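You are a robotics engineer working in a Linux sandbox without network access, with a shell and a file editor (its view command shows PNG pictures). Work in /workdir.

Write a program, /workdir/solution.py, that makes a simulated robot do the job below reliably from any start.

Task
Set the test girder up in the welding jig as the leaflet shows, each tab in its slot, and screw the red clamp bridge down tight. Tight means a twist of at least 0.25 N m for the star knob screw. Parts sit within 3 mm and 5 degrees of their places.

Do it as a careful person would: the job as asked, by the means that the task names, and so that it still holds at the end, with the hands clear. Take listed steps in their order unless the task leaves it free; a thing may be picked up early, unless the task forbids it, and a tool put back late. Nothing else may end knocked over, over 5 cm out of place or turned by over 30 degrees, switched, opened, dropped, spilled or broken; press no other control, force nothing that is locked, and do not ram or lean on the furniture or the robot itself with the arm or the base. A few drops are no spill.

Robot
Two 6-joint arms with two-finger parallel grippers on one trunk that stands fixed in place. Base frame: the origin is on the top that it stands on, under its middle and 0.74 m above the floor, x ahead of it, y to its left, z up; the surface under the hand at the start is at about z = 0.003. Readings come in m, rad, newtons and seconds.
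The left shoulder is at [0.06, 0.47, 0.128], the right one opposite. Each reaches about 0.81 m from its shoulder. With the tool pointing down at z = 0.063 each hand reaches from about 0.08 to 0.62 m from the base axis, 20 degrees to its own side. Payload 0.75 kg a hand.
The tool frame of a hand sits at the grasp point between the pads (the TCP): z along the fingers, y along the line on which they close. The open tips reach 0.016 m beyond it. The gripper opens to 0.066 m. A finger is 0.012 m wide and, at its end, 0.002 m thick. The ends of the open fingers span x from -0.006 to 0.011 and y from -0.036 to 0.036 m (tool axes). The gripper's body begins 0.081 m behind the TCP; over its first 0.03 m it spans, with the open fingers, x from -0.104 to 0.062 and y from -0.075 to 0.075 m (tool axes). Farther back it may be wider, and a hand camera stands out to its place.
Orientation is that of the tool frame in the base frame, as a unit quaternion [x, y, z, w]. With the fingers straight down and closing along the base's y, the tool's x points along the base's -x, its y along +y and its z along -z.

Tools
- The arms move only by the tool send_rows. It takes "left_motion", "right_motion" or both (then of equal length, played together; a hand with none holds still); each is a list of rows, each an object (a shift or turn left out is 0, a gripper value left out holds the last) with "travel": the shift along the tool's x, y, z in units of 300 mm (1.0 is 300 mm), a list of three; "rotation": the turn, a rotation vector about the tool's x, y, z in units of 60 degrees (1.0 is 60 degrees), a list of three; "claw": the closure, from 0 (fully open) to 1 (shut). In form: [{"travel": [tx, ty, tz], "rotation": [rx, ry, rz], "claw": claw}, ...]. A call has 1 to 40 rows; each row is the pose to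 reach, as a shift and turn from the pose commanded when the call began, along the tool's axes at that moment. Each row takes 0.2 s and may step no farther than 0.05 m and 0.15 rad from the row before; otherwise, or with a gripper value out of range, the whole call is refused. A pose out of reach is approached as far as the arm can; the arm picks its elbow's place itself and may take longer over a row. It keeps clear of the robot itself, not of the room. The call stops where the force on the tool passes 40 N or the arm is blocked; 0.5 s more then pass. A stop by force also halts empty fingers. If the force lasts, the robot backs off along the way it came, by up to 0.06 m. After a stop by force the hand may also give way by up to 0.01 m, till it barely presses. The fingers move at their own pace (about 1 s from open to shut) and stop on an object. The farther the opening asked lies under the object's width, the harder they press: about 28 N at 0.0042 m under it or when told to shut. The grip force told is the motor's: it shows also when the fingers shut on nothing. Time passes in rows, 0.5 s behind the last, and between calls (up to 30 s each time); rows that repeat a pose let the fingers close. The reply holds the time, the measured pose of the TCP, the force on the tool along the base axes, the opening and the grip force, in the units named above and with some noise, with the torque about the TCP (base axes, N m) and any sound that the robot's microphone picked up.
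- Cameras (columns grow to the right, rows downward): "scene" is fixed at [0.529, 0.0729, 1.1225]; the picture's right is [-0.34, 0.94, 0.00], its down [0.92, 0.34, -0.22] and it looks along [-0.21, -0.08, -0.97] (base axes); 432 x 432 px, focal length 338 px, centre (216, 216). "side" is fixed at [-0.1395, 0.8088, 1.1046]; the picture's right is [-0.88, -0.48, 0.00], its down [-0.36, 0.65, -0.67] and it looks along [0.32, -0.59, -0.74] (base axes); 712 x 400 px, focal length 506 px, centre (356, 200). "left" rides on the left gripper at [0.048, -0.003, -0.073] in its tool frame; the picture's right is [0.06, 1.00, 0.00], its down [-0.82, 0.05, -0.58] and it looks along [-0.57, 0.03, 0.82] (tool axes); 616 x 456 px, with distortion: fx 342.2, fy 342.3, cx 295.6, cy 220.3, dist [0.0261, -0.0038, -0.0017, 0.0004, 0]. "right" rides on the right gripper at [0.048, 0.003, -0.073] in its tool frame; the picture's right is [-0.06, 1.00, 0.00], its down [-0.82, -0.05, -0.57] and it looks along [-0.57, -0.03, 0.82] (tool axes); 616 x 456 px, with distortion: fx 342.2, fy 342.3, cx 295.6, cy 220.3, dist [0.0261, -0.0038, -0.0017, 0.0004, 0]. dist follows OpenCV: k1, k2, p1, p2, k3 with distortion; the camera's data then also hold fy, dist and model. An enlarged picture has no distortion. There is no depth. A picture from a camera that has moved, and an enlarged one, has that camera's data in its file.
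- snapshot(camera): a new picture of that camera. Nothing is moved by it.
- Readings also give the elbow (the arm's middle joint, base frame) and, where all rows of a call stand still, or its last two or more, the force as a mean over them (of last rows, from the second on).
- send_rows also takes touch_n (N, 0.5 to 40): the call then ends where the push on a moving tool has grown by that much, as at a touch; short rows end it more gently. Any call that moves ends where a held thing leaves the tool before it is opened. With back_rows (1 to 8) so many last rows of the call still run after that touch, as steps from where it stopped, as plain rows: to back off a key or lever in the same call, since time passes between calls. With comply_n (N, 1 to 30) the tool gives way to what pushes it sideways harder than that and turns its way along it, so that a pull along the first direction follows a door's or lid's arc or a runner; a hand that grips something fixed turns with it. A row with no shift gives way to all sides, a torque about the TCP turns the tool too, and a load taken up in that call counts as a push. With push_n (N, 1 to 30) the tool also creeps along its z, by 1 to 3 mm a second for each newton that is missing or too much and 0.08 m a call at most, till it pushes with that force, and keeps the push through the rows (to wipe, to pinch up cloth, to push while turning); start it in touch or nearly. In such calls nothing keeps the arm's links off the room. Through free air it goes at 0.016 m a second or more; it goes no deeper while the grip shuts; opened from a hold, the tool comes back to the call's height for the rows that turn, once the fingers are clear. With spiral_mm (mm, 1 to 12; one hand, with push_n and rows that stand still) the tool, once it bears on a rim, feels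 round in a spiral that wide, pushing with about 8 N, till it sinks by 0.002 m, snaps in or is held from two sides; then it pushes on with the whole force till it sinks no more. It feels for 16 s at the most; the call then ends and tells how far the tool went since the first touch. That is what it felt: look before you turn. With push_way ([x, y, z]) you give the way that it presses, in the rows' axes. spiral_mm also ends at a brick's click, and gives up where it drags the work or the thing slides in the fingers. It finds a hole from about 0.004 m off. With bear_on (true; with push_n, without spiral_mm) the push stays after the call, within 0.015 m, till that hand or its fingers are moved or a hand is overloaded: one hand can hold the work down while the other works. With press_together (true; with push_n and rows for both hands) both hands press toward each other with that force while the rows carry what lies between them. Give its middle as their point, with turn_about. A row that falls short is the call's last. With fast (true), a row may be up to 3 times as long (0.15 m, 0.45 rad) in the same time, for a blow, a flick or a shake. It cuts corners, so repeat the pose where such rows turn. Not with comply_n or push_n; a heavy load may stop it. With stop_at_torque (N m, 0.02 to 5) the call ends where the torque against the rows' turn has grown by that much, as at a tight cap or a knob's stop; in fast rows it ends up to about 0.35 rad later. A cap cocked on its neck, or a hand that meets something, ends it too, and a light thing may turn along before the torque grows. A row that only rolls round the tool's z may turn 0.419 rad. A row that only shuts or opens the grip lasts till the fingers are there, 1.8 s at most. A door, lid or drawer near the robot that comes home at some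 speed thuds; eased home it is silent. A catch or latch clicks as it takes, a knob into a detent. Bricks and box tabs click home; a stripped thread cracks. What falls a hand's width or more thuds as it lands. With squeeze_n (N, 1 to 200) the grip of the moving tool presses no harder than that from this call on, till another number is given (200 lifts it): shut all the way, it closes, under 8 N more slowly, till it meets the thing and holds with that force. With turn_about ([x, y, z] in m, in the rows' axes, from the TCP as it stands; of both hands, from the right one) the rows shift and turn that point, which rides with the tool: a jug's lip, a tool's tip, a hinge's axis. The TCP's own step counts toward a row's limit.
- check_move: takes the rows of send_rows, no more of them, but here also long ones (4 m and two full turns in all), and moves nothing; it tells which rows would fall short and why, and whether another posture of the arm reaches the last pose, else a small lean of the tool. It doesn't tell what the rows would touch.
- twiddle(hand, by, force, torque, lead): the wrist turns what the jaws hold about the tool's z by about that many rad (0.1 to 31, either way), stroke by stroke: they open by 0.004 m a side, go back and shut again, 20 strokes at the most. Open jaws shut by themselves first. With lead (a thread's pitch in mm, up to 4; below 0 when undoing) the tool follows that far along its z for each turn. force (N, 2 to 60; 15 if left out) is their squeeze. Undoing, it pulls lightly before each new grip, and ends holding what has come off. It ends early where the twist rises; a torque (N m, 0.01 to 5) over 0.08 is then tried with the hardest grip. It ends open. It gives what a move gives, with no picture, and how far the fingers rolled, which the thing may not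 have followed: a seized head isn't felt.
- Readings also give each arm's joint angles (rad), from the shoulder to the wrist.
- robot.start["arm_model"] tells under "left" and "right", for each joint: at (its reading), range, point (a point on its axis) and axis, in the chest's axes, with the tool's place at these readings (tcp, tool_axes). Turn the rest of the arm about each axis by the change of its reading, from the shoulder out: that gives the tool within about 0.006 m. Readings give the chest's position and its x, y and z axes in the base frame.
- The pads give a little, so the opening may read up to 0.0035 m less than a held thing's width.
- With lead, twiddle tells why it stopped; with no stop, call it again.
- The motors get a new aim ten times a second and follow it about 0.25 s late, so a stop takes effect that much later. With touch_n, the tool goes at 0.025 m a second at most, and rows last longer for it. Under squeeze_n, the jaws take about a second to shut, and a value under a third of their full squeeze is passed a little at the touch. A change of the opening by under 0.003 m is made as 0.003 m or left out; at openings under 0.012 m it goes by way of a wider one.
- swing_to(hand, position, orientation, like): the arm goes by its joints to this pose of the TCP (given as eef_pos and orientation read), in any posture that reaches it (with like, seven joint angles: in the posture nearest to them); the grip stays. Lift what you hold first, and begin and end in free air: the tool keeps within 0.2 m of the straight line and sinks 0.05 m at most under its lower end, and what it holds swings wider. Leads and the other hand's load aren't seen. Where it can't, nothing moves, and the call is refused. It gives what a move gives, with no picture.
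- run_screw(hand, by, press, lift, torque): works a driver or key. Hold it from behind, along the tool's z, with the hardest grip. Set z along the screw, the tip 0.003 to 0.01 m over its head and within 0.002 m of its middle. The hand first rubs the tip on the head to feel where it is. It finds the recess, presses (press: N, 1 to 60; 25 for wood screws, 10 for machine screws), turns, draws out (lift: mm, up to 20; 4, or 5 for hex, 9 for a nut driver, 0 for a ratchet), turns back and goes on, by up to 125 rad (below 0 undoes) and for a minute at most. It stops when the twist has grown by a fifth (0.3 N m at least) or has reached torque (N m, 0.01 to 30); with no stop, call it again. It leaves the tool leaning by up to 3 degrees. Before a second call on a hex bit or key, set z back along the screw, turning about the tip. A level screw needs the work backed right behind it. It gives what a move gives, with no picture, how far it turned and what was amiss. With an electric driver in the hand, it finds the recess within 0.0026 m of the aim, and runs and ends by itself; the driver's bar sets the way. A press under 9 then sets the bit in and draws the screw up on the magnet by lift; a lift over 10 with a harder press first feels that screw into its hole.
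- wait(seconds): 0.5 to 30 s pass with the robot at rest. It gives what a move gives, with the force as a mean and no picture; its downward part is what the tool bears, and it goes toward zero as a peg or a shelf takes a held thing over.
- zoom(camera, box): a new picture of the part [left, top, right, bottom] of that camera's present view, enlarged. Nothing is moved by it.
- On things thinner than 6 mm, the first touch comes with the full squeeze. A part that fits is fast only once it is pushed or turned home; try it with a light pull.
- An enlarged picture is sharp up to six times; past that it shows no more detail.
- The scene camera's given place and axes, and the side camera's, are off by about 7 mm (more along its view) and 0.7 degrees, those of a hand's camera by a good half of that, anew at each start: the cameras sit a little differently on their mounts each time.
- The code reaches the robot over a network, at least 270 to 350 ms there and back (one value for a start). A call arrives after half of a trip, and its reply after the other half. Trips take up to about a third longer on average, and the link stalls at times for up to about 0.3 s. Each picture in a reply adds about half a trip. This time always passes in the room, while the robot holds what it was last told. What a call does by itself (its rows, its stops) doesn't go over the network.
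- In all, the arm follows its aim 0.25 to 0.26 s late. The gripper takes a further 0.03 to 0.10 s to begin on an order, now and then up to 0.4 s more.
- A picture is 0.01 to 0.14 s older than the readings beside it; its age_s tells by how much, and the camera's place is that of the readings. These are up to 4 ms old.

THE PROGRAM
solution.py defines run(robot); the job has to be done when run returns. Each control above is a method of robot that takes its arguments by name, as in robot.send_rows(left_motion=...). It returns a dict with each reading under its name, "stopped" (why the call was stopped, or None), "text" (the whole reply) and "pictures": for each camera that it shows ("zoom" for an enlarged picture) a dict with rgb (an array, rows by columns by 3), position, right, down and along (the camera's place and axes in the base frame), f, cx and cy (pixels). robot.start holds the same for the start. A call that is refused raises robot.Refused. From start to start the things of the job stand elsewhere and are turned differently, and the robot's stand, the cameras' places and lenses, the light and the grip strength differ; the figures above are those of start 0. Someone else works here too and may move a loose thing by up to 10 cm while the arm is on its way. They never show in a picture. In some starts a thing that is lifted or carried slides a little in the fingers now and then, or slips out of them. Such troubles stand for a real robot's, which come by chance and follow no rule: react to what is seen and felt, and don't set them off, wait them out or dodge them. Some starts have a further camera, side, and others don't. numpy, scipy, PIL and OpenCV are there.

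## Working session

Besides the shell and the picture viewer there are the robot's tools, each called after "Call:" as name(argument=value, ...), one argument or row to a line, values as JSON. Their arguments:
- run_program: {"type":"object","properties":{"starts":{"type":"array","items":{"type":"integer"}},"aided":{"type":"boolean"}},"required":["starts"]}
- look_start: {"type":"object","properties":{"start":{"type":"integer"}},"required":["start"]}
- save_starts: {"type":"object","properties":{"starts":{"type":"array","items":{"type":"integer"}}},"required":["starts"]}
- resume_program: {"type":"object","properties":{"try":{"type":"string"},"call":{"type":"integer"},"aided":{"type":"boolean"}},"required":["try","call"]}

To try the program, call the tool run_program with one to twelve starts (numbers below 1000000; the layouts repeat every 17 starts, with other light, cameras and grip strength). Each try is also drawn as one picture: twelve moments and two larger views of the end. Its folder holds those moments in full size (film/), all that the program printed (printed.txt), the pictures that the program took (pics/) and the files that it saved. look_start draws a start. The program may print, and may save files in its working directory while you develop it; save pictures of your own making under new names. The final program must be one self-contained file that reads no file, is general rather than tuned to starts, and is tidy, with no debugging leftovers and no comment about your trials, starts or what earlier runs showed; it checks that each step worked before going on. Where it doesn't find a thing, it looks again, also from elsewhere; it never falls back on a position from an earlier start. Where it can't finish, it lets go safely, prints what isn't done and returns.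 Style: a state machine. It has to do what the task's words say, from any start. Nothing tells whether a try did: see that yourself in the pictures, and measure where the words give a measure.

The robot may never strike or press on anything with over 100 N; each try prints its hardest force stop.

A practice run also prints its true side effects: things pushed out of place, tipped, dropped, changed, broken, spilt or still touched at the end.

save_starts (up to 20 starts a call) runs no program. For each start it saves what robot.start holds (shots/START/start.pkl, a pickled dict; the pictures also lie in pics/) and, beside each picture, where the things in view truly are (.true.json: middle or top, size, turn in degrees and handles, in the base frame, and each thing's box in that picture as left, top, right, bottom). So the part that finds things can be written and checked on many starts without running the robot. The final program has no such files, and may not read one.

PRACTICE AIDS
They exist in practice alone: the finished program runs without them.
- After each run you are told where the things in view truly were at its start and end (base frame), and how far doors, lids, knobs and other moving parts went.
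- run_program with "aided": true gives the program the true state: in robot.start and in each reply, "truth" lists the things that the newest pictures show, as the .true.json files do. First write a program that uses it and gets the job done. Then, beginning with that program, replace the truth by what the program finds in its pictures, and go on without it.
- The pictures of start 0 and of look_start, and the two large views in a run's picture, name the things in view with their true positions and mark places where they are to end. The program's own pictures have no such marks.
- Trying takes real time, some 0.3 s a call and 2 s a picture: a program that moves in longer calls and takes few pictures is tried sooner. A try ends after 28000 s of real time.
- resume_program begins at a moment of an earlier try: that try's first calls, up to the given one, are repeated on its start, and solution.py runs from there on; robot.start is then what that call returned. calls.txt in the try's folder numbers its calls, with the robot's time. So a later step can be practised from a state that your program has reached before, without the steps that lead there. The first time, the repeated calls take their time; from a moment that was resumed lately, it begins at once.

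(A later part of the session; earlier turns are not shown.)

```bash
cd /workdir; cat src/g_plan.py
```

```text
from f_world import *  # dev

# ---------------------------------------------------------------- ways through the air

LEVERS = np.array([0.7, 0.7, 0.5, 0.25, 0.3, 0.15])
CRUISE = 70 * MM


def clearance(arm, q, obstacles, most, width=None):
    """How far an arm with what it holds is from the obstacles and from itself, up to `most`."""
    *hand, forearm, upper = arm.bodies(q, width)
    hand += [Body(arm.load.shape, hand[-1].pose @ arm.hold)] if arm.load else []
    most = room([forearm, upper], [body for body in obstacles if body is not arm.foot], most)
    return room(hand, obstacles + [upper], most)


def route(arm, goal, obstacles, keep):
    """Joint waypoints to the goal that stay `keep` from the obstacles, less near both ends; None if none is found."""
    def height(q):
        tool = arm.tool(q)
        return min(tool[2, 3] - 16 * MM, Body(arm.load.shape, tool @ arm.hold).bottom if arm.load else 1)

    ends = np.array([(clearance(arm, q, obstacles, keep), height(q)) for q in (arm.q, goal)])
    if ends[1, 0] < 2 * MM:
        return None

    def spare(q):
        away = np.linalg.norm((q - np.array([arm.q, goal])) * LEVERS, axis=1)
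        needed, floor = np.minimum((ends - 3 * MM + 0.15 * away[:, None]).min(0), (keep, CRUISE))
        return min(clearance(arm, q, obstacles, needed + 50 * MM) - needed, height(q) - floor)

    def free(a, b):
        share, length = 0.0, np.abs(b - a) @ LEVERS + 1e-9
        while share < 1:
            left = spare(a + (b - a) * share)
            if left < 0:
                return False
            share += (left + 8 * MM) / length
        return True

    def raised(q, by):
        return q - np.array([0, by, 0, 0, -by * (q[4] < 1.5), 0])

    rng, known = np.random.default_rng(0), {}
    nodes = [arm.q, goal]
    fresh = [raised(q, by) for q in (arm.q, goal, (arm.q + goal) / 2) for by in (0.12, 0.3, 0.55)]
    fresh += [arm.solve(arm.tool(q) @ pose(-Z * back)) for q in (arm.q, goal) for back in (0.05, 0.12)]
    for _ in range(4):
        nodes += [q for q in fresh if q is not None and arm.margin(q) > 0.03 and spare(q) > 0]
        scaled = np.array(nodes) * LEVERS
        lengths = np.linalg.norm(scaled[:, None] - scaled, axis=2) + 0.04
        for _ in range(60):
            for (i, j), is_free in known.items():
                lengths[i, j] = lengths[j, i] = lengths[i, j] * is_free
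            before = dijkstra(lengths, indices=1, return_predecessors=True)[1]
            if before[0] < 0:
                break
            path = [0]
            while path[-1] != 1:
                path.append(before[path[-1]])
            for leg in zip(path, path[1:]):
                if leg not in known:
                    known[leg] = free(nodes[leg[0]], nodes[leg[1]])
                if not known[leg]:
                    break
            else:
                return [nodes[i] for i in path[1:]]
        fresh = [raised(arm.q + (goal - arm.q) * rng.random(), 0.6 * rng.random()) + rng.normal(size=6) * 0.3
                 for _ in range(20)]
    return None


# ---------------------------------------------------------------- places to look from

def outlooks(arm, target, distances, elevations, rolls=(0, 180)):
    """Joint readings at which the hand's camera has the target between and beyond the fingers."""
    out = []
    for distance, elevation, azimuth, roll in itertools.product(distances, elevations, range(0, 360, 20), rolls):
        turn = rot(Z * azimuth * DEG) @ rot(Y * (90 + elevation) * DEG)
        eye = target - turn[:, 2] * distance
        turn = turn @ rot(Z * roll * DEG) @ rot(Y * 24 * DEG)
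        q = arm.solve(pose(eye - turn @ arm.eye[:3, 3], turn), 0.12, False)
        if q is not None and abs(q[3]) < 2:
            out.append(q)
    return out


def vantage(arm, options, merit, subject, obstacles, keep, hiders=None):
    """Of the options with room for the arm, the best by its merit times the share of the subject in sight."""
    best, lens = (0, None), arm.lens
    for bound, q in sorted(((merit(q), q) for q in options), key=lambda entry: -entry[0]):
        if bound <= best[0]:
            break
        if clearance(arm, q, obstacles, keep, OPEN) >= keep:
            lens.pose = arm.camera(q)
            lens.blind = arm.fingers(lens.pose @ inv(arm.eye), OPEN)
            points = edge_rows(lens, [subject])[:, :3]
            points = points[::len(points) // 60 + 1]
            share = lens.sees(points, obstacles if hiders is None else hiders).mean()
            best = max(best, (bound * min(1.0, share / 0.75) ** 2, q), key=lambda entry: entry[0])
    return best[1]


# ---------------------------------------------------------------- picking and placing

# The bridge may be taken a little askew where there is no other way; it comes square as the fingers close.
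SKEWS = [nudged(np.eye(4), np.r_[0, 0, 0, X * skew * DEG], PINCH / 2) for skew in (0, -7, 7, -13, 13)]


class Stance:
    """One arm at a part with one grip: how wide it opens, how far it backs off and how far it lifts."""

    def __init__(self, arm, grip, local, at, q, cost):
        self.arm, self.grip, self.local, self.tool, self.q = arm, grip, local, at @ local, q
        self.cost = cost + grip.cost / 2 + 0.05 / arm.margin(q) + 0.2 * q[3] ** 2 + 0.03 * q[5] ** 2
        self.opening = self.back = self.rise = None

    def vet(self, body, obstacles, slack):
        """Work out the ways in and out; returns what tight room adds to the cost, or None where there is none."""
        arm, tool, width = self.arm, self.tool, self.grip.width
        if room(arm.fingers(tool, width), obstacles, 0) < -slack or not self.arm_fits(tool, obstacles + [body]):
            return None
        for play in np.array([9, 6, 4, 2.5]) * MM:
            self.opening = min(OPEN, width + 2 * play)
            self.back = self.way_out(body, obstacles, slack, play / 3)
            if self.back:
                break
        else:
            return None
        for self.rise in np.arange(20, 150, 10) * MM:
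            lifted = shifted(tool, Z * self.rise)
            fingers = arm.fingers(lifted, width)
            if room(fingers, obstacles, 2 * MM) < 2 * MM - slack or not self.arm_fits(lifted, obstacles):
                return None
            if room(fingers + [Body(body.shape, shifted(body.pose, Z * self.rise))], obstacles, 13 * MM) > 12 * MM:
                return (9 * MM / play - 1) * 0.6
        return None

    def arm_fits(self, tool, obstacles):
        q = self.arm.solve(tool, 0.04, False)
        if q is None or np.abs(q - self.q).max() > 1:
            return False
        palm, *limbs = self.arm.links(q)[1]
        return (room([palm], obstacles + limbs[1:], 8 * MM) >= 8 * MM
                and room(limbs, [body for body in obstacles if body is not self.arm.foot], 12 * MM) >= 12 * MM)

    def way_out(self, body, obstacles, slack, needed):
        """How far the open hand backs off till it is well clear, or None."""
        for back in np.array([0, 8, 18, 30, 45, 60, 80, 100]) * MM:
            tool = self.tool @ pose(-Z * back)
            free = room(self.arm.fingers(shifted(tool, Z * (3 * MM + slack)), self.opening), obstacles, 16 * MM)
            own = room(self.arm.fingers(tool, self.opening), [body], 16 * MM) if back else 0
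            if free < needed or own < 0 or (back > 40 * MM and not self.arm_fits(tool, obstacles + [body])):
                return None
            if back > 40 * MM and min(free, own) > 15 * MM:
                return back
        return None


class Site:
    """A pose of a part, with the stances for it; they are vetted only when they are asked for."""

    def __init__(self, kind, at, holds, obstacles, seat=None, slack=0.3 * MM):
        self.body, self.obstacles, self.seat, self.slack = Body(kind.shape, at), obstacles, seat, slack
        self.options, self.vetted = {}, {}
        skews = SKEWS if kind is BRIDGE and not seat else SKEWS[:1]
        for arm, grip in holds:
            stances = []
            for twin, skew in itertools.product(kind.twins, skews):
                local = twin @ grip.tool @ skew
                tool = at @ local
                q = arm.solve(tool, exact=False) if tool[2, 2] < 0.1 else None
                if q is not None:
                    stances.append(Stance(arm, grip, local, at, q, 14 * abs(skew[1, 2])))
            if stances:
                self.options[arm, grip] = sorted(stances, key=lambda stance: stance.cost)

    def stance(self, hold):
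        if hold not in self.vetted:
            best = None
            for stance in self.options.get(hold, ()):
                if best and stance.cost >= best.cost:
                    break
                extra = stance.vet(self.body, self.obstacles, self.slack)
                if extra is not None:
                    stance.cost += extra
                    best = stance if not best or stance.cost < best.cost else best
            self.vetted[hold] = best
        return self.vetted[hold]


class Move:
    """One carrying of a part by one arm to a seat; `cost` includes the moves that have to follow."""

    def __init__(self, part, pick, place, seat, cost):
        self.part, self.pick, self.place, self.seat, self.cost = part, pick, place, seat, cost


def cheapest_move(part, start, end, limit=math.inf):
    """The cheapest move between two sites, or None where there is none under the limit."""
    best = None
    bounds = {hold: start.options[hold][0].cost + end.options[hold][0].cost + part.failures.count(hold)
              for hold in start.options if hold in end.options}
    for hold in sorted(bounds, key=bounds.get):
        if bounds[hold] >= limit:
            break
        if end.stance(hold) and start.stance(hold):
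            cost = start.stance(hold).cost + end.stance(hold).cost + part.failures.count(hold)
            if cost < limit:
                best, limit = Move(part, start.stance(hold), end.stance(hold), end.seat, cost), cost
    return best


class Planner:
    """Chooses the next move: straight to a seat, by way of berths, or to get a thing out of the way."""

    RELAY = 4

    def __init__(self, world, arms):
        self.world, self.arms = world, arms

    def site(self, part, seat=None, without=(), holds=None, slack=0.3 * MM):
        """Where a part lies, or a seat for it; it has no stances while a loose thing is in the part's own way."""
        at, obstacles = seat.pose if seat else part.pose, self.world.bodies(part, *without)
        loose = [other for other in self.world.parts if not other.seat and other in obstacles]
        passage = [Body(part.shape, shifted(at, Z * height * MM)) for height in (0 if seat else 8, 16, 30)]
        if any(body.distance(other, 0) < (0 if seat else -2.5 * MM) for body in passage for other in loose):
            holds = []
        elif holds is None:
            arms = [arm for arm in self.arms if norm(at[:3, 3] - arm.chain.shoulder) < 0.85]
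            holds = list(itertools.product(arms, part.kind.grips))
        return Site(part.kind, at, holds, obstacles, seat, slack)

    def again(self, part, seat):
        return cheapest_move(part, self.site(part), self.site(part, seat))

    def direct(self, parts, seats, without=()):
        best, ends = None, {}
        for part in parts:
            start = self.site(part, None, without)
            for seat in seats:
                near = norm(part.place - seat.pose[:3, 3]) < 0.15
                if near or seat not in ends:
                    end = self.site(part, seat, without)
                    ends.update({} if near else {seat: end})
                best = cheapest_move(part, start, end if near else ends[seat], best.cost if best else math.inf) or best
        return best

    def relayed(self, part, seat, without=()):
        """The first of two or three moves that bring a part to a seat."""
        start, end = self.site(part, None, without), self.site(part, seat, without)
        if not any(map(start.stance, start.options)) or not any(map(end.stance, end.options)):
            return None
        firsts, lasts, best = [], [], None
        for berth in self.world.berths(part, seat.pose[:3, 3]):
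            if best and berth.cost + self.RELAY + 1 > best.cost:
                break
            site = self.site(part, berth, without)
            first, last = cheapest_move(part, start, site), cheapest_move(part, site, end)
            if first and last:
                first.cost += last.cost + berth.cost + self.RELAY
                best = first if not best or first.cost < best.cost else best
            elif first or last:
                (firsts if first else lasts).append((site, first or last))
        if best:
            return best
        firsts, lasts = (sorted(legs, key=lambda leg: leg[0].seat.cost + leg[1].cost)[:8] for legs in (firsts, lasts))
        for (one, first), (two, last) in itertools.product(firsts, lasts):
            middle = cheapest_move(part, one, two)
            if middle:
                first.cost += middle.cost + last.cost + one.seat.cost + two.seat.cost + 2 * self.RELAY
                return first
        return None

    def toward(self, parts, seats, without=()):
        """The cheapest first move of one of the parts toward one of the seats."""
        best = self.direct(parts, seats, without)
        if best and best.cost < self.RELAY + 3:
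            return best
        pairs = sorted(itertools.product(parts, seats), key=lambda pair: norm(pair[0].place - pair[1].pose[:3, 3]))
        for part, seat in pairs:
            move = self.relayed(part, seat, without)
            if move:
                return best if best and best.cost < move.cost else move
        return best

    def aside(self, part, holds=None):
        """The cheapest move of a part to a berth off the jig."""
        start, best = self.site(part, holds=holds), None
        for berth in self.world.berths(part, part.place):
            if berth.on is not self.world.jig and (not best or berth.cost < best.cost):
                move = cheapest_move(part, start, self.site(part, berth, holds=holds))
                if move:
                    move.cost += berth.cost
                    best = move if not best or move.cost < best.cost else best
        return best

    def held(self, arm, grip, seats):
        """The cheapest move of what an arm holds, as it now lies in the fingers, to one of the seats."""
        hold, best = (arm, Grip(inv(arm.hold), grip.width, 0)), None
        for seat in seats:
            if not best or seat.cost < best[0]:
                place = self.site(arm.load, seat, holds=[hold], slack=2.5 * MM).stance(hold)
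                if place and (not best or seat.cost + place.cost < best[0]):
                    best = (seat.cost + place.cost, place, seat)
        return best and best[1:]

    def next_move(self, seats):
        loose = [part for part in self.world.parts if not part.seat]
        parts = [part for part in loose if part.kind is seats[0].kind]
        alike = [part for part in self.world.parts if part.seat and part.kind is seats[0].kind]
        move = self.toward(parts, seats)
        if move:
            return move
        wanted = parts + [Body(seat.kind.shape, shifted(seat.pose, Z * 30 * MM)) for seat in seats]
        gaps = {other: min(other.distance(body, 0.1) for body in wanted + [self.world.jig] if body is not other)
                for other in loose}
        for other in sorted(gaps, key=gaps.get)[:4]:
            if gaps[other] < 0.1 and self.toward([part for part in parts if part is not other], seats, [other]):
                move = self.aside(other)
                if move:
                    return move
        return self.direct([part for part in alike if self.toward(parts, [part.seat], [part])], seats)
```

```bash
cd /workdir; cat src/h_crew.py
```

```text
from g_plan import *  # dev

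# ---------------------------------------------------------------- both arms in the room

CEILING = Body(boxes(((-300, 900), (-900, 900), (0, 130)), grain=400), np.eye(4))


class Crew:
    """Gets the arms about and looks at things."""

    def __init__(self, robot):
        self.robot = robot
        self.arms = [Arm(robot, hand) for hand in HANDS]
        self.world = World([arm.foot for arm in self.arms])
        self.scene = None

    def other(self, arm):
        return self.arms[arm is self.arms[0]]

    def obstacles(self, arm):
        return self.world.bodies(arm.load) + self.other(arm).bodies()

    def travel(self, arm, q):
        """Bring an arm to joint readings; the other one goes to rest if it is in the way."""
        if np.abs(arm.q - q).max() < 0.02:
            return
        other = self.other(arm)
        keep = (25 if min(len(a.sightings) for a in self.arms) > 3 else 55) * MM
        path = route(arm, q, self.obstacles(arm), keep)
        if not path and not other.load and q is not arm.rest:
            self.travel(other, other.rest)
        path = path or route(arm, q, self.obstacles(arm), keep) or route(arm, q, self.obstacles(arm), keep / 2)
        if not path:
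            raise Trouble(f"there is no free way for the {arm.hand} arm")
        arm.untrim()
        arm.follow(path, 0.03 if arm.load else 0.04)

    def make_way(self, arm, joints):
        """Send the other arm to rest if it is near any of these postures."""
        other = self.other(arm)
        if clearance(other, other.q, [body for q in joints for body in arm.bodies(q)], 45 * MM) < 45 * MM:
            self.travel(other, other.rest)

    def scene_view(self):
        """A sharp view of the whole table from the fixed camera, with the arms out of the way."""
        for arm in self.arms:
            self.travel(arm, arm.rest)
        whole = self.robot.snapshot(camera="scene")["pictures"]["scene"]
        view, tiles = View(whole), []
        half = min(view.width, view.height) // 6
        for x, y in itertools.product((0.1, 0.45), (-0.55, -0.2, 0.15, 0.5)):
            centre = np.clip(view.project(np.array([x, y, 0.0])), half, (view.width - half, view.height - half))
            box = [int(v) for v in np.r_[centre - half, centre + half]]
            tiles.append(self.robot.zoom(camera="scene", box=box)["pictures"]["zoom"])
        self.scene = self.from_afar(mosaic(whole, tiles, 3))
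        return self.scene

    def from_afar(self, view):
        view.cov = spread((7, 7, 12), 0.7, view.pose[:3, :3])
        view.blind = [body for arm in self.arms for body in arm.bodies()]
        return view

    def overviews(self):
        """Views of the whole table, from one camera after another."""
        yield self.scene_view()
        yield self.scene_view()
        if "side" in self.robot.start["pictures"]:
            yield self.from_afar(View(self.robot.snapshot(camera="side")["pictures"]["side"]))
        for arm in self.arms:
            q = arm.solve(pose((0.3, arm.side * 0.2, 0.38), rot(Y * 150 * DEG)))
            if q is not None:
                self.travel(arm, q)
                yield arm.look()

    def sight(self, arm, target, size=None):
        """A hand's view, with its pose and the arm's model corrected by the fixture nearest to the target."""
        view = arm.look(target if size else None, size)
        view.blind += self.other(arm).bodies()
        fixture = min(self.world.fixtures, key=lambda body: body.shape.distance(apply(inv(body.pose), [target]), 1))
        doubt = view.cov
        if fixture is self.world.jig and np.trace(doubt[:3, :3]) > (8 * MM) ** 2:
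            doubt = self.place_by_rings(view, doubt)
        cov = self.world.anchor(view, doubt, fixture)
        view.cov = doubt if cov is None else cov
        if cov is not None:
            if not arm.load:
                arm.learn(view, cov if fixture is self.world.jig else cov + spread(0.8, 0.2))
            arm.trim(view)
        if arm.load:
            arm.load.pose = view.pose @ inv(arm.eye) @ arm.hold
        return view

    def place_by_rings(self, view, doubt):
        jig = self.world.jig
        pairs = ring_pairs(view, jig.pose)
        if not pairs:
            return doubt
        fit = fit_points(view, apply(jig.pose, pairs[0]), pairs[1], view.eye, doubt)
        view.pose = fit.unmoved(view.pose)
        return 4 * fit.cov + spread(1, 0.3)

    def look_at(self, arm, subject, merit, distances, elevations, obstacles=(), stay=True):
        """Bring a hand's camera to the best place from which it sees the subject; returns whether there is one."""
        options = outlooks(arm, subject.middle, distances, elevations) + [arm.q] * stay
        q = vantage(arm, options, merit, subject, self.obstacles(arm) + list(obstacles), 35 * MM)
        if q is not None:
            self.travel(arm, q)
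            if arm.width < OPEN - 4 * MM:
                arm.spread_fingers(OPEN)
        return q is not None

    def nearest_arms(self, point):
        return sorted(self.arms, key=lambda arm: norm(point - arm.chain.shoulder))

    def examine(self, part, pick=None):
        """Find a part again from near by, if possible near the stance that picks it; returns whether it is there."""
        arms = [pick.arm, self.other(pick.arm)] if pick else self.nearest_arms(part.spot)
        for arm in arms:
            near = pick.q if pick and arm is pick.arm else arm.q

            def merit(q):
                return math.exp(-0.7 * norm((q - near) * LEVERS) - 0.3 * abs(q[5] - near[5]) - 0.5 * abs(q[3]))

            if self.look_at(arm, part, merit, (0.24, 0.3), (40, 55, 70)):
                return self.world.review(self.sight(arm, part.spot), part)
        raise Trouble(f"there is no place from which to see the {part.name}")

    def watch(self, arm, subject, postures):
        """Bring the other hand's camera to where it sees the subject from the side on which the fingers close."""
        observer, closing = self.other(arm), arm.tool(postures[0])[:3, 1]
        own = unit(subject.middle - arm.camera(postures[0])[:3, 3])

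        def merit(q):
            ray = subject.middle - observer.camera(q)[:3, 3]
            aspect = 0.3 * norm(np.cross(own, unit(ray))) ** 2 + (closing @ unit(ray)) ** 2
            effort = 0.25 * norm((q - observer.q) * LEVERS) + 0.1 * abs(q[3]) + 0.15 * (q is not observer.q)
            return aspect / max(norm(ray), 0.26) * math.exp(-effort)

        self.look_at(observer, subject, merit, (0.26, 0.33, 0.42), (25, 38, 52),
                     [body for q in postures for body in arm.bodies(q)])

    def sweep(self, kinds, hint):
        """Search the table with the hands' cameras until no part of these kinds is missing, the likely places first."""
        world = self.world
        cells = np.array(list(itertools.product(np.arange(0, 0.66, 0.05), np.arange(-0.7, 0.71, 0.05), [35 * MM])))
        weight = 1.0 + 4 * ~self.scene.sees(cells, world.bodies())
        for fixture in world.fixtures:
            weight += 3 * fixture.hides(self.scene.eye, cells * (1, 1, 0))
        for body in world.stand + [world.leaflet] * bool(world.leaflet):
            weight *= ~body.hides(body.middle + Z, cells * (1, 1, 0.3))
        if hint is not None:
            weight *= 1 + 50 * np.exp(-np.linalg.norm((cells - hint)[:, :2], axis=1) / 0.08)
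        apart = np.linalg.norm(cells[:, None] - cells, axis=2)
        while weight.any() and any(map(world.missing, kinds)):
            cell = (np.exp(-(apart / 0.09) ** 2) @ weight * (weight > 0)).argmax()
            for arm in self.nearest_arms(cells[cell]):
                if self.look_at(arm, Body(DISC.shape, pose(cells[cell])),
                                lambda q: math.exp(-0.5 * norm((q - arm.q) * LEVERS) - 0.5 * abs(q[3])),
                                (0.3, 0.36), (50, 70), stay=False):
                    view = self.sight(arm, cells[cell])
                    world.find_missing(view, cells[cell], 0.22)
                    weight[view.sees(cells, world.bodies()) & (apart[cell] < 0.17)] = 0
                    break
            weight[apart[cell] < 0.06] = 0

    def calibrate(self, arm):
        """Learn an arm's faults from views of the jig, each taken where its camera's pose is least known."""
        for width in (12 * MM, 36 * MM, OPEN):
            arm.spread_fingers(width)
            arm.learn_fingers(arm.look())
        jig, views = self.world.jig, []
        options = outlooks(arm, jig.place, (0.27, 0.36), (45, 65, 85), (0, 60, 120, 180, 240, 300))
        options = [q for q in options if room(arm.bodies(q)[:3], [CEILING], 30 * MM) >= 30 * MM]
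        noise = np.linalg.inv(spread(1, 0.3))

        def merit(q):
            if not arm.sightings:
                return math.exp(-abs(q[3]) - 0.2 * abs(q[5])) * arm.camera(q)[2, 3]
            return np.linalg.slogdet(np.eye(6) + arm.doubt(q) @ noise)[1] * math.exp(-0.1 * norm((q - arm.q) * LEVERS))

        for _ in range(12):
            q = vantage(arm, options, merit, jig, self.obstacles(arm), 60 * MM)
            if q is None or len(arm.sightings) >= 6:
                break
            options = [option for option in options if np.abs(option - q).max() > 0.25]
            self.travel(arm, q)
            known = len(arm.sightings)
            view = self.sight(arm, jig.place)
            views += [view] * (len(arm.sightings) > known)
        if len(views) < 4:
            raise Trouble(f"the {arm.hand} camera does not make out the jig")
        return views
```

```bash
cd /workdir; cat src/i_job.py; cat dev/sol.sh; cat dev/tracer.py; cat dev/lg.sh; cat dev/show.py; cat dev/ed.py
```

```text
from h_crew import *  # dev

# ---------------------------------------------------------------- the job

PATIENCE = 18


class Job(Crew):
    """The state machine: each state is a method that returns the next one."""

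    def __init__(self, robot):
        super().__init__(robot)
        self.planner = Planner(self.world, self.arms)
        self.move = self.twin = self.lost_at = None
        self.gates, self.tight = [], []
        self.tries = self.progress = self.setbacks = 0
        self.ready = False

    def run(self, state):
        while state:
            try:
                state = state()
            except (Trouble, self.robot.Refused) as trouble:
                print(f"Trouble: {trouble}")
                state = self.recover if self.patient() else self.give_up

    def patient(self):
        """Count one more attempt; returns whether the job has moved on lately."""
        done = sum(bool(part.seat) for part in self.world.parts) + len(self.tight)
        self.setbacks = 0 if done > self.progress else self.setbacks + 1
        self.progress = max(self.progress, done)
        return self.setbacks < PATIENCE

    # -- getting to know the place

    def survey(self):
        world = self.world
        for view in self.overviews():
            if not world.jig:
                world.find_jig(view)
            if world.jig and world.anchor(view, view.cov, world.jig) is not None:
                world.find_fixtures(view)
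                world.find_missing(view)
                if world.rack and world.block and world.leaflet:
                    break
        if not world.jig or not world.rack:
            raise Trouble("the jig or the rack is not to be seen")
        return self.learn_arms

    def learn_arms(self):
        world, views = self.world, []
        for arm in self.arms:
            views += self.calibrate(arm)
            self.travel(arm, arm.rest)
        for fixture in world.fixtures[1:]:
            fit = align(views, [fixture], world.bodies(fixture), fixture.middle, spread((2, 2, 0.7), (0.1, 0.1, 0.5)))
            if fit.support > 0.2:
                for body in [fixture] + [p for p in world.parts if p.distance(fixture, 3 * MM) < 3 * MM]:
                    body.pose = fit.moved(body.pose)
        self.ready = True
        for view in views[::3]:
            world.find_missing(view, world.jig.place, 0.22)
        self.sweep(NEEDED, None)
        return self.choose

    def search(self):
        """Look again for the parts that the next step needs."""
        world, kind = self.world, self.world.open_seats()[0].kind
        for part in [part for part in world.parts if part.kind is kind and not part.seat]:
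            self.examine(part)
        if world.missing(kind) and self.lost_at is None:
            view = self.scene_view()
            world.anchor(view, view.cov, world.jig)
            world.find_missing(view)
        self.sweep([kind], self.lost_at)
        self.lost_at = None
        return self.choose

    # -- one part

    def choose(self):
        seats = self.world.open_seats()
        if not self.patient():
            return self.give_up
        for part in self.world.parts:
            self.move = part.leans and self.planner.again(part, part.seat)
            if self.move:
                return self.grasp
        if not seats:
            return self.tighten
        known = any(part.kind is seats[0].kind and not part.seat for part in self.world.parts)
        self.move = self.planner.next_move(seats) if known and self.lost_at is None else None
        return self.inspect if self.move else self.search

    def inspect(self):
        """Look at the part and its neighbours from near by, and plan the move again."""
        part, seat = self.move.part, self.move.seat
        self.make_way(self.move.pick.arm, [self.move.pick.q])
        was_seated, part.seat = part.seat, None
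        if not self.examine(part, self.move.pick) or (not was_seated and self.world.claim(part)):
            return self.choose
        self.move = self.planner.again(part, seat)
        return self.grasp if self.move else self.choose

    def grasp(self):
        part, pick = self.move.part, self.move.pick
        arm = pick.arm
        self.make_way(arm, [pick.q])
        self.travel(arm, arm.joints_for(pick.tool @ pose(-Z * pick.back)))
        arm.spread_fingers(pick.opening)
        view = self.sight(arm, part.spot)
        if part.seat:
            self.world.check_seated([view], part.kind)
            if not part.leans:
                return self.choose
        elif self.world.track([view], part, part.near(part.cov + part.loose(1.2, 1.5))) is False:
            raise Trouble(f"the {part.name} is no longer where it was")
        tool = part.pose @ pick.local
        way, play = tool[:3, 2], (pick.opening - pick.grip.width) / 2
        arm.poise(shifted(tool, -way * 20 * MM), way, [PINCH], play / 4)
        if arm.advance(tool, way, 0) > 1.5 * MM and arm.advance(tool, way, 2 * MM) > 4 * MM:
            raise Trouble(f"the fingers do not get down to the {part.name}")
        arm.spread_fingers(0)
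        if not self.holds(arm):
            raise Trouble(f"the fingers did not close on the {part.name}")
        off = apply(inv(arm.tool()), apply(tool, PINCH)) - PINCH
        if part.seat:
            arm.take(part, inv(arm.tool()) @ part.pose)
            return self.straighten
        arm.take(part, pose(off * (1, 0, 1)) @ inv(pick.grip.tool))
        arm.reach(shifted(arm.tool(), Z * pick.rise), 5 * MM)
        return self.carry

    def straighten(self):
        """Stand a plate up that has tipped in its slot."""
        part, arm = self.move.part, self.move.pick.arm
        arm.reach(slid_to(part.seat.pose, part.pose) @ inv(arm.hold), 1.2 * MM, 2 * MM)
        part.seat = None
        return self.release

    def holds(self, arm):
        width = self.move.pick.grip.width
        return 0.7 * width - 1.5 * MM < arm.width < width + 6 * MM

    def gauge(self, arm, gate=None):
        """Measure how a part lies in the fingers, and its guide in the jig; at a gate the other hand looks too."""
        part, world = arm.load, self.world
        if not self.holds(arm):
            raise Trouble(f"the {part.name} has left the fingers")
        views = self.views(arm, bool(gate))
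        world.check_seated(views, gate and gate.guide)
        if world.track(views, part, *arm.slides()) is False and gate:
            raise Trouble(f"the {part.name} is not where it should be in the fingers")
        arm.hold = inv(arm.tool()) @ part.pose

    def views(self, arm, watched):
        """The hand's own view of the moving part and, if it is watched, the other's view of it and of its seat."""
        part = self.move.part
        views = [self.sight(arm, part.spot)]
        if watched:
            corners = np.vstack([apply(at, part.shape.hull) for at in (part.pose, self.move.seat.pose)])
            size = max(0.17, 0.04 + norm(np.ptp(corners, axis=0)))
            views.append(self.sight(self.other(arm), (corners.min(0) + corners.max(0)) / 2, size))
        return views

    def goal(self, gate=None, height=None):
        """The pose of the moving part in its seat, or at a gate, or at a height in line with a gate."""
        seat = self.move.seat
        at = self.world.guided(seat, gate and gate.guide) @ self.twin
        if gate:
            at = shifted(at, seat.pose[:3, :3] @ np.r_[gate.shift[:2], gate.shift[2] if height is None else height])
        return at

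    def carry(self):
        """See how the part lies in the fingers, and bring it over its seat with the other hand looking on."""
        move = self.move
        arm = move.pick.arm
        self.gauge(arm)
        found = self.planner.held(arm, move.pick.grip, [move.seat])
        if not found:
            raise Trouble(f"the {move.part.name} can't be set as it is held")
        return self.bring(*found)

    def bring(self, place, seat):
        move, arm = self.move, place.arm
        move.place, move.seat = place, seat
        self.twin, self.gates, self.tries = inv(seat.pose) @ place.tool @ arm.hold, list(seat.gates), 0
        aside = seat.pose[:3, :3] @ (seat.gates[0].shift * (1, 1, 0)) if seat.gates else np.zeros(3)
        postures = [place.q, arm.joints_for(place.tool @ pose(-Z * place.back)),
                    arm.joints_for(shifted(place.tool, aside + Z * (place.rise + 5 * MM)))]
        self.make_way(arm, postures)
        self.travel(arm, postures[-1])
        if not seat.gates:
            return self.set_down
        self.watch(arm, Body(arm.load.shape, self.goal(seat.gates[-1])), postures)
        self.gauge(arm, seat.gates[0])
        return self.line_up

    def line_up(self):
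        """Bring the part to its next gate, as the cameras measure it."""
        arm, gate = self.move.pick.arm, self.gates[0]
        toes = Body(arm.load.shape, self.goal(gate)).toes
        for _ in range(3):
            arm.poise(self.goal(gate) @ inv(arm.hold), -Z, apply(arm.hold, toes), gate.play)
            self.gauge(arm, gate)
            across, along = arm.miss(self.goal(gate) @ inv(arm.hold), -Z, apply(arm.hold, toes))
            if across < 1.4 * gate.play and abs(along) < 3.5 * MM:
                break
        if norm(gate.shift[:2]) > 2 * MM:
            self.gates.pop(0)
            return self.line_up
        return self.insert

    def insert(self):
        """Lower the part from its gate to the next one or into its seat, and feel for the way in if it stays up."""
        part, arm, gate = self.move.part, self.move.pick.arm, self.gates[0]
        last = len(self.gates) == 1
        goal = self.goal(gate, 0 if last else self.gates[1].shift[2] + 12 * MM)
        if arm.advance(goal @ inv(arm.hold), -Z, 3 * MM) > 2.5 * MM and self.tries:
            arm.press(7, spiral_mm=2.5)
        self.gauge(arm, gate)
        toes = Body(part.shape, goal).toes
        heights = (apply(part.pose, toes) - apply(goal, toes))[:, 2]
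        if (heights.mean() < 2.3 * MM and heights.max() < 4.5 * MM) or (not last and heights.max() < 50 * MM):
            self.gates.pop(0)
            return self.release if last else self.line_up
        self.tries += 1
        arm.reach(shifted(arm.tool(), Z * max(gate.shift[2] - heights.min(), 4 * MM)), 4 * MM, 0.004)
        self.gauge(arm, gate)
        if self.tries == 4 or not self.planner.held(arm, self.move.pick.grip, [self.move.seat]):
            raise Trouble(f"the {part.name} does not go into its seat")
        return self.line_up

    def set_down(self):
        """Stand the part on a level top."""
        arm = self.move.pick.arm
        arm.poise(shifted(self.goal(), Z * 12 * MM) @ inv(arm.hold), -Z, [PINCH], 4 * MM)
        arm.advance(self.goal() @ inv(arm.hold), -Z, 5 * MM)
        return self.release

    def release(self):
        place = self.move.place
        arm = place.arm
        arm.take(None, None)
        arm.send([arm.q + arm.lead.mean(0)] * 2)
        arm.spread_fingers(max(place.opening, 14 * MM))
        arm.reach(arm.tool() @ pose(-Z * place.back), 10 * MM)
        return self.verify

    def verify(self):
        """See whether the part has stayed where it was put."""
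        move, world = self.move, self.world
        part, arm = move.part, move.pick.arm
        views = self.views(arm, bool(move.seat.gates))
        world.check_seated(views, *UPRIGHT_PLATES * (part.kind in UPRIGHT_PLATES))
        guesses = [part.near(part.loose(2, 3), 3)]
        if move.seat in world.open_seats():
            guesses += part.stands(slid_to(move.seat.pose, part.twin_near(move.seat.pose)))
        seen = world.track(views, part, *guesses)
        if not seen and not self.examine(part):
            self.lost_at = part.spot
        elif move.seat in world.open_seats() and not world.claim(part):
            part.failures.append((arm, move.pick.grip))
        self.move = None
        return self.choose

    # -- the screws

    def tighten(self):
        return self.finish

    # -- endings and mishaps

    def recover(self):
        """Get the hand clear after a trouble, and set down what it still holds."""
        if not self.ready:
            return self.survey
        if not self.move:
            return self.choose
        part, pick = self.move.part, self.move.pick
        arm = pick.arm
        part.failures.append((arm, pick.grip))
        arm.read(self.robot.wait(seconds=1))
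        if arm.load and self.holds(arm):
            return self.put_back
        if arm.load:
            self.world.parts.remove(part)
            self.lost_at = part.spot
            arm.take(None, None)
        self.move = None
        if clearance(arm, arm.q, self.obstacles(arm), 15 * MM) < 15 * MM:
            arm.spread_fingers(max(arm.width, pick.opening))
            arm.reach(arm.tool() @ pose(-Z * pick.back), 10 * MM)
        return self.choose

    def put_back(self):
        """Lift the held part clear and take it to a berth, from where it can be picked up anew."""
        part, pick = self.move.part, self.move.pick
        arm = pick.arm
        for _ in range(6):
            if clearance(arm, arm.q, self.obstacles(arm), 10 * MM) < 10 * MM:
                arm.reach(shifted(arm.tool(), Z * 20 * MM), 8 * MM)
        berths = [berth for berth in self.world.berths(part, part.place, 0) if berth.on is not self.world.jig]
        found = self.planner.held(arm, pick.grip, berths)
        return self.bring(*found) if found else self.give_up

    def give_up(self):
        """Lower and let go of anything that is held."""
        for arm in self.arms:
            with contextlib.suppress(Trouble, self.robot.Refused):
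                if arm.load:
                    arm.press(3)
                    arm.take(None, None)
                    arm.spread_fingers(arm.width + 12 * MM)
                    arm.reach(arm.tool() @ pose(-Z * 50 * MM), 10 * MM)
        return self.finish

    def finish(self):
        for arm in self.arms:
            with contextlib.suppress(Trouble, self.robot.Refused):
                self.travel(arm, arm.rest)
        undone = [f"{count - len(self.world.seated(kind))} x {kind.name} not set" for kind, count in NEEDED.items()
                  if len(self.world.seated(kind)) < count]
        undone += [f"{2 - len(self.tight)} x {SCREW.name} not tight"] * (len(self.tight) < 2)
        print("Not done: " + "; ".join(undone) if undone else "The girder is set up and clamped.")


def run(robot):
    job = Job(robot)
    job.run(job.survey)
#!/bin/bash
# sol.sh [ck-file|-] [stop-expr] [state]
ck=None; [ -n "$1" ] && [ "$1" != "-" ] && ck="'/workdir/runs/$1'"
st=None; [ -n "$3" ] && st="'$3'"
cat > /workdir/solution.py <<F
import sys; sys.path.insert(0,'/workdir/dev'); import tracer
def run(robot): tracer.go(robot, ck=$ck, stop=lambda job,name: ${2:-job.setbacks>6}, state=$st)
F
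"""Logging and checkpoints for practice runs."""
import sys,os,pickle,time,traceback,io
os.environ['OMP_NUM_THREADS']=os.environ['OPENBLAS_NUM_THREADS']='1'
sys.path[:0]=['/workdir/src','/workdir/dev']
import numpy as np, cv2
cv2.setNumThreads(1)
import a_geom,b_shape,c_models,d_vision,e_arm,f_world,g_plan,h_crew,i_job
from i_job import *
MODS=[a_geom,b_shape,c_models,d_vision,e_arm,f_world,g_plan,h_crew,i_job]
np.set_printoptions(precision=2,suppress=True,linewidth=200)
LOG=None; T0=time.time(); JOB=None; BOT=None
def log(*a):
    if LOG: print('%4d %5.0f'%(BOT.n,time.time()-T0),*a,file=LOG,flush=True)
class Bot:
    def __init__(s,r,n=0): s.r=r; s.n=n; s.start=r.start; s.Refused=r.Refused; s.last=None; s.t=0
    def __getattr__(s,name):
        f=getattr(s.r,name)
        def call(**kw):
            r=f(**kw); s.n+=1
            if 'time' in r: s.last=r
            note_truth(r)
            odd={k:v for k,v in kw.items() if not k.endswith('motion') and k not in('camera','box')}
            txt=[l for l in r['text'].split('\n') if l and not any(l.startswith(p) for p in('time','left_','right_','chest','picture','Picture','left joints allow','right joints allow')) and 'joints allow' not in l]
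            if name not in('snapshot','zoom') and (odd or r.get('stopped') or txt): log('   call',name,{k:np.round(v,2).tolist() if not isinstance(v,str) else v for k,v in odd.items()},r.get('stopped'),' | '.join(txt)[:420])
            return r
        return call
def registry():
    reg={}
    for k,v in vars(i_job).items():
        if isinstance(v,Shape): reg[k]=v
        if isinstance(v,Kind):
            reg[k]=v; reg[k+'.shape']=v.shape
            for i,g in enumerate(v.grips): reg['%s.%d'%(k,i)]=g
    for k,v in FINGERS.items(): reg['finger%d'%k]=v
    return reg
REG=registry(); IDS={id(v):k for k,v in REG.items()}
class Pk(pickle.Pickler):
    def persistent_id(s,o):
        if isinstance(o,Bot): return 'bot'
        if isinstance(o,np.ndarray) and o.ndim==3 and o.size>1e5: return 'img'
        return IDS.get(id(o))
class Un(pickle.Unpickler):
    def persistent_load(s,k): return BOT if k=='bot' else None if k=='img' else REG.get(k)
def load(f): return Un(open(f,'rb')).load()
def mm(v): return np.round(np.asarray(v)*1000,1)
def step(g): return '%s %s°'%(mm(g[:3]),np.round(np.degrees(g[3:]),1))
def patch(cls,name):
    def deco(f):
        old=getattr(cls,name); setattr(cls,name,lambda s,*a,**k:f(old,s,*a,**k))
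    return deco
FITS=[]
_align=d_vision.align
def align2(*a):
    f=_align(*a); FITS.append(f); del FITS[:-6]; return f
for m in MODS[3:]: m.align=align2
def keep(tag,view,bodies,others,extra=None):
    if os.path.isdir('fit'):
        Pk(open('fit/%04d_%s.pkl'%(getattr(view,'n',BOT.n),tag),'wb')).dump(dict(view=view,bodies=bodies,others=others,extra=extra))
@patch(Arm,'look')
def _(old,s,*a,**k):
    v=old(s,*a,**k); v.n=BOT.n; v.hand=s.hand; return v
@patch(World,'anchor')
def _(old,s,view,cov,fixture):
    p=view.pose; r=old(s,view,cov,fixture); f=FITS[-1]
    log('   anchor',getattr(view,'hand','scene'),fixture.name,'OK' if r is not None else 'FAIL','s%.2f a%d st%.1f'%(f.support,f.amount,f.strain),step(gap(p,view.pose)))
    B=[fixture]+[p for p in s.parts if p.seat and fixture is s.jig]; keep('anchor',view,B,s.bodies(*B),(p,cov)); return r
@patch(World,'track')
def _(old,s,views,part,*guesses):
    p=part.pose; del FITS[:]; r=old(s,views,part,*guesses); F=FITS[-len(guesses):]
    k=int(np.argmax([f.merit-g[2] for f,g in zip(F,guesses)])); f=F[k]
    log('   track','+'.join(getattr(v,'hand','scene')[0] for v in views),part.name,r,'g%d'%k,'m'+'/'.join('%.0f'%f.merit for f in F),'s%.2f a%d st%.1f'%(f.support,f.amount,f.strain),step(gap(p,part.pose)) if r else '','at',mm(part.spot),true_error(s,part))
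    for v in views: keep('track_'+part.name.split()[-1]+('_seated' if part.seat else ''),v,[part],s.bodies(part),(p,guesses))
    return r
TRUTH={}
WORDS={'stop disc':'disc','brass stud':'stud','web':'web plate'}
def true_error(w,part):
    if not TRUTH or not w.jig: return ''
    def centre(p):
        return p.middle
    pairs=[]
    for p in w.parts:
        if p.seat and p.kind is DISC:
            c=[np.array(t['centre']) for t in TRUTH.get('discs',[])]
            if c:
                t=min(c,key=lambda t:norm(t-p.middle))
                if norm(t-p.middle)<0.02: pairs.append((apply(p.seat.pose,p.shape.middle),t))
    if len(pairs)<3: return ''
    a,b=np.array(pairs).transpose(1,0,2); za,zb=(a-a.mean(0))[:,:2]@(1,1j),(b-b.mean(0))[:,:2]@(1,1j)
    R=rot(Z*np.angle(np.vdot(za,zb))); est=R@(part.middle-a.mean(0))+b.mean(0)
    c=[t for t in TRUTH.get('now',[]) if WORDS.get(part.name,part.name) in t['name']]
    if not c: return ''
    t=min(c,key=lambda t:norm(np.array(t['centre'])-est))
    return 'ERR %s tilt %s/%.0f'%(mm((est-t['centre'])@w.jig.pose[:3,:3]),t['tilt'],np.degrees(min(angle(part.pose[:3,2],Z),angle(part.pose[:3,2],-Z))))
def note_truth(r):
    T=r.get('truth')
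    if not T or not r.get('pictures'): return
    T=T if isinstance(T,list) else T.get('things',[])
    now={(t['name'],tuple(np.round(t['centre'],2))):t for t in T}
    TRUTH['now']=list(T)+[t for t in TRUTH.get('prev',[]) if not any(u['name']==t['name'] and norm(np.array(u['centre'])-t['centre'])<0.015 for u in T)]
    TRUTH['prev']=list(T)
    D=[t for t in T if 'disc' in t['name']]
    TRUTH['discs']=D+[t for t in TRUTH.get('discs',[]) if not any(norm(np.array(u['centre'])-t['centre'])<0.02 for u in D)]
@patch(World,'find')
def _(old,s,view,kind,*a,**k):
    keep('find_'+kind.name.split()[-1],view,[],s.bodies(),(kind,a,k,s)); t=time.process_time(); r=old(s,view,kind,*a,**k)
    log('   find',kind.name,'%.1fs'%(time.process_time()-t),*['%.2f%s t%d'%(p.merit,mm(p.spot).round(),np.degrees(angle(p.pose[:3,2],Z))) for p in r]); return r
@patch(Arm,'learn_fingers')
def _(old,s,view):
    e=s.eye; r=old(s,view); f=FITS[-1]; log('   fingers',s.hand,r,'s%.2f a%d'%(f.support,f.amount),step(gap(s.mount,s.eye))); return r
@patch(Arm,'follow')
def _(old,s,way,*a,**k):
    old(s,way,*a,**k); log('   follow',s.hand,len(way),'miss',step(gap(s.tool(way[-1]),s.tool())),'at',mm(s.tool()[:3,3]).round(),'w%.1f'%(s.width*1000),'F',np.round(BOT.last[s.hand+'_ft_force']))
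@patch(Arm,'spread_fingers')
def _(old,s,w,*a,**k):
    t=s.tool(); old(s,w,*a,**k); log('   claw',s.hand,'%.1f -> %.1f'%(w*1000,s.width*1000),'moved',step(gap(t,s.tool())))
@patch(Job,'gauge')
def _(old,s,arm,gate=None):
    h=arm.hold; r=old(s,arm,gate); p=arm.load
    if gate is not None:
        G=s.goal(gate,0); toes=Body(p.shape,G).toes; d=(apply(p.pose,toes)-apply(G,toes))@s.world.jig.pose[:3,:3]
        log('  GAUGE toes',mm(d.mean(0)),'turn',np.round(np.degrees(gap(G,p.pose)[3:])@s.world.jig.pose[:3,:3],1),'hold',step(gap(h,arm.hold)))
    else: log('  HOLD',step(gap(h,arm.hold)))
    return r
@patch(Arm,'advance')
def _(old,s,tool,way,*a):
    n=BOT.n; r=old(s,tool,way,*a); log('   advance',s.hand,BOT.n-n,'short %.1f'%(r*1000),'miss',step(gap(tool,s.tool())),'w%.1f'%(s.width*1000),'F',np.round(BOT.last[s.hand+'_ft_force'])); return r
@patch(Arm,'learn_friction')
def _(old,s,before,moved):
    print(s.hand,s.load.name.replace(' ','_') if s.load else '-',*np.round(np.r_[s.q,s.command-s.q,s.heading,moved],4),file=open('lead.txt','a')); old(s,before,moved)
def describe(job):
    m=job.move
    if not m: return ''
    lean=lambda s:np.degrees(angle(s.tool[:3,2],-Z))
    return '%s %s %s -> %s %s lean %d/%d cost %.1f'%(m.pick.arm.hand,m.part.name,mm(m.part.spot).round(),m.seat.on.name if m.seat.on else 'table',mm(m.seat.local[:3,3]).round(),lean(m.pick),lean(m.place),m.cost)
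STATES=[n for n in('survey learn_arms choose search inspect grasp straighten carry line_up insert set_down release verify tighten turn recover put_back review_all finish give_up').split() if hasattr(Job,n)]
STOP=[None]
def hook(name):
    @patch(Job,name)
    def _(old,s):
        Pk(open('ck/%04d_%s.pkl'%(BOT.n,name),'wb')).dump((s,name,BOT.n))
        log('==',name,describe(s) if name in('inspect','grasp') else '')
        if STOP[0] and STOP[0](s,name): log('STOP'); return None
        t=time.process_time(); m=s.move
        try: r=old(s)
        except Trouble as e: log('!! TROUBLE',e); raise
        if name=='verify' and m: log('  VERIFY',m.part.name,'LEANS' if m.part.leans else 'seated' if m.part.seat else 'not seated',step(gap(m.seat.pose,m.part.twin_near(m.seat.pose))))
        if time.process_time()-t>8: log('   cpu %.0f s'%(time.process_time()-t))
        return r
for n in STATES: hook(n)
RESTEP=True
def restep(job):
    new=leaflet_steps(job.world.jig) if job.world.jig else []
    for a,b in zip(sum(job.world.steps,[]),sum(new,[])): a.gates,a.local=b.gates,b.local
def begin(robot,ck=None):
    global LOG,BOT,T0
    T0=time.time(); LOG=open('log.txt','w'); BOT=Bot(robot)
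    for d in('ck','fit'): os.makedirs(d,exist_ok=True)
    if ck is None: job=Job(BOT); return job,job.survey
    job,name,BOT.n=load(ck); job.planner.__class__=Planner
    for p in job.world.parts: p.shape=p.kind.shape
    if RESTEP: restep(job)
    for a in job.arms: a.read(robot.start) if 'time' in robot.start else None
    return job,getattr(job,name)
def go(robot,ck=None,stop=None,state=None):
    job,first=begin(robot,ck); STOP[0]=stop
    try: job.run(getattr(job,state) if state else first)
    except Exception: log(traceback.format_exc()); print(traceback.format_exc()[-400:])
    print('calls',BOT.n,'real %d s cpu %d s'%(time.time()-T0,time.process_time()),'seated',sum(bool(p.seat) for p in job.world.parts))
    return job
#!/bin/bash
# lg.sh run from to [exclude-regex]
awk -v a=$2 -v b=$3 '$1>=a && $1<=b' /workdir/runs/$1/log.txt | grep -v "None stops so far\|${4:-anchor}" | sed -E 's/^ *([0-9]+) +[0-9]+ +/\1 /; s/  +/ /g; s/\[ /[/g' | cut -c1-${W:-150}
"""show.py run out cols size item...   item = call[:raw]; draws the last fit of that call, cropped round the part"""
import sys,glob,os; sys.path[:0]=['/workdir/dev']
import tracer; from tracer import *
from util import draw,mont,filepic
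def picfile(run,n):
    calls=[int(l.split()[0]) for l in open(f'/workdir/runs/{run}/calls.txt') if l.split()[-1] in('snapshot','zoom')]
    fs=sorted([f for f in glob.glob(f'/workdir/runs/{run}/pics/*.png') if not os.path.basename(f).startswith('000')],key=lambda f:int(os.path.basename(f).split('_')[0]))
    return fs[calls.index(n)-len(calls)]
def view_of(run,f):
    d=load(f); v=d['view']; n=int(os.path.basename(f)[:4])
    p=filepic(picfile(run,n)); w=View(p); v.rgb,v.smooth,v.grain=w.rgb,w.smooth,w.grain
    return d,v
def crop(run,item,size,half=None):
    n,*opt=item.split(':'); tag=[o for o in opt if o not in('raw','all','full')]
    fs=sorted(glob.glob(f'/workdir/runs/{run}/fit/{int(n):04d}_{tag[0] if tag else "track"}*.pkl'),key=lambda f:('seated' not in f,os.path.getmtime(f))) or glob.glob(f'/workdir/runs/{run}/fit/{int(n):04d}_*.pkl')
    d,v=view_of(run,fs[-1]); B=d['bodies']; sc=3
    v.rgb0=v.rgb; g=np.clip(v.rgb/255,0,1)**0.65*255; v.rgb=g
    if 'raw' in opt or not B: im=cv2.resize(g[:,:,::-1].astype(np.uint8),None,fx=sc,fy=sc,interpolation=cv2.INTER_CUBIC)
    elif 'all' in opt: im=draw(v,[b for b in B+d['others'] if len(b.shape.samples)],[],sc)
    else: im=draw(v,B,d['others'],sc)
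    if B and 'full' not in opt:
        px=v.project(apply(B[0].pose,B[0].shape.hull))*sc; px=np.clip(px,0,(im.shape[1],im.shape[0])); c=(px.min(0)+px.max(0))/2; h=min(np.ptp(px,axis=0).max()*0.62+20,im.shape[0]/2)
        c=np.clip(c,h,(im.shape[1]-h,im.shape[0]-h)); im=im[int(c[1]-h):int(c[1]+h),int(c[0]-h):int(c[0]+h)]
    return cv2.resize(im,(size,size*im.shape[0]//im.shape[1]),interpolation=cv2.INTER_AREA)
if __name__=='__main__':
    run,cols,size=sys.argv[1],int(sys.argv[2]),int(sys.argv[3]); items=sys.argv[4:]
    mont([crop(run,i,size) for i in items],'/tmp/s.png',cols,None,items)
def sub(path, old, new, count=1):
    path='/workdir/'+path; s=open(path).read()
    assert old in s, (path, old)
    open(path,'w').write(s.replace(old,new,count))
def cut(path, start, end, new):
    path='/workdir/'+path; s=open(path).read(); i=s.index(start); j=s.index(end,i) if end else len(s)
    open(path,'w').write(s[:i]+new+s[j:])
```

```bash
cd /workdir; grep -n "VERIFY\|TROUBLE\|== straighten" runs/017_start58/log.txt | sed -E 's/  +/ /g' | cut -c1-140; ls runs/017_start58/ck | tail -60 | tr '\n' ' '
```

```text
102: 88 279 VERIFY stop disc seated [-0. -0.1 0. ] [0. 0. 0.]°
151: 125 371 VERIFY stop disc seated [ 0.2 -0.3 0. ] [0. 0. 0.]°
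207: 163 472 VERIFY stop disc seated [-0.3 0.3 0. ] [0. 0. 0.]°
257: 197 551 VERIFY stop disc seated [0.3 0.3 0. ] [0. 0. 0.]°
314: 238 655 VERIFY stop disc seated [0.2 0.2 0. ] [0. 0. 0.]°
380: 284 777 VERIFY stop disc seated [0.1 0.3 0. ] [0. 0. 0.]°
428: 319 844 VERIFY brass stud seated [0.3 0.4 0. ] [0. 0. 0.]°
503: 372 989 VERIFY bottom flange seated [-0.3 -0.5 0. ] [ 0. 0. -0.]°
589: 421 1134 VERIFY web seated [-0.2 -0.9 0. ] [0. 0. 0.]°
667: 468 1240 VERIFY stiffener seated [-1. -0.9 0. ] [0. 0. 0.]°
733: 506 1332 VERIFY stiffener seated [-0.4 -1. 0. ] [0. 0. 0.1]°
801: 545 1415 VERIFY stiffener seated [-0.2 -0.9 0. ] [ 0. 0. -0.3]°
869: 585 1507 VERIFY stiffener seated [-0.5 -1. 0. ] [ 0. 0. -0.]°
932: 622 1584 VERIFY end plate seated [ 0.2 -1. 0. ] [ 0. 0. -0.1]°
1015: 668 1721 VERIFY end plate seated [-0.6 -0.7 0. ] [0. 0. 0.]°
1074: 706 1844 VERIFY top flange seated [-0.3 -1. 0. ] [ 0. 0. -0.]°
1134: 742 1966 VERIFY clamp bridge seated [0.4 0.5 0. ] [ 0. 0. -0.1]°
1148: 748 1986 !! TROUBLE the star knob screw is no longer where it was
1217: 790 2122 !! TROUBLE the star knob screw is not where it should be in the fingers
1226: 795 2148 !! TROUBLE the star knob screw is not where it should be in the fingers
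1233: 798 2156 !! TROUBLE the star knob screw is not where it should be in the fingers
1240: 801 2165 !! TROUBLE the star knob screw is not where it should be in the fingers
0557_carry.pkl 0563_line_up.pkl 0568_line_up.pkl 0572_line_up.pkl 0575_insert.pkl 0580_release.pkl 0583_verify.pkl 0585_choose.pkl 0585_inspect.pkl 0588_grasp.pkl 0600_carry.pkl 0605_line_up.pkl 0608_line_up.pkl 0612_insert.pkl 0617_release.pkl 0620_verify.pkl 0622_choose.pkl 0622_inspect.pkl 0624_grasp.pkl 0633_carry.pkl 0639_line_up.pkl 0643_line_up.pkl 0648_insert.pkl 0654_line_up.pkl 0658_insert.pkl 0663_release.pkl 0666_verify.pkl 0668_choose.pkl 0668_inspect.pkl 0670_grasp.pkl 0682_carry.pkl 0687_line_up.pkl 0697_insert.pkl 0701_release.pkl 0704_verify.pkl 0706_choose.pkl 0706_inspect.pkl 0708_grasp.pkl 0718_carry.pkl 0724_line_up.pkl 0732_insert.pkl 0737_release.pkl 0740_verify.pkl 0742_choose.pkl 0742_inspect.pkl 0745_grasp.pkl 0748_recover.pkl 0749_choose.pkl 0749_inspect.pkl 0752_grasp.pkl 0763_carry.pkl 0768_line_up.pkl 0781_insert.pkl 0790_recover.pkl 0791_put_back.pkl 0795_recover.pkl 0796_put_back.pkl 0798_recover.pkl 0799_put_back.pkl 0801_recover.pkl 
```

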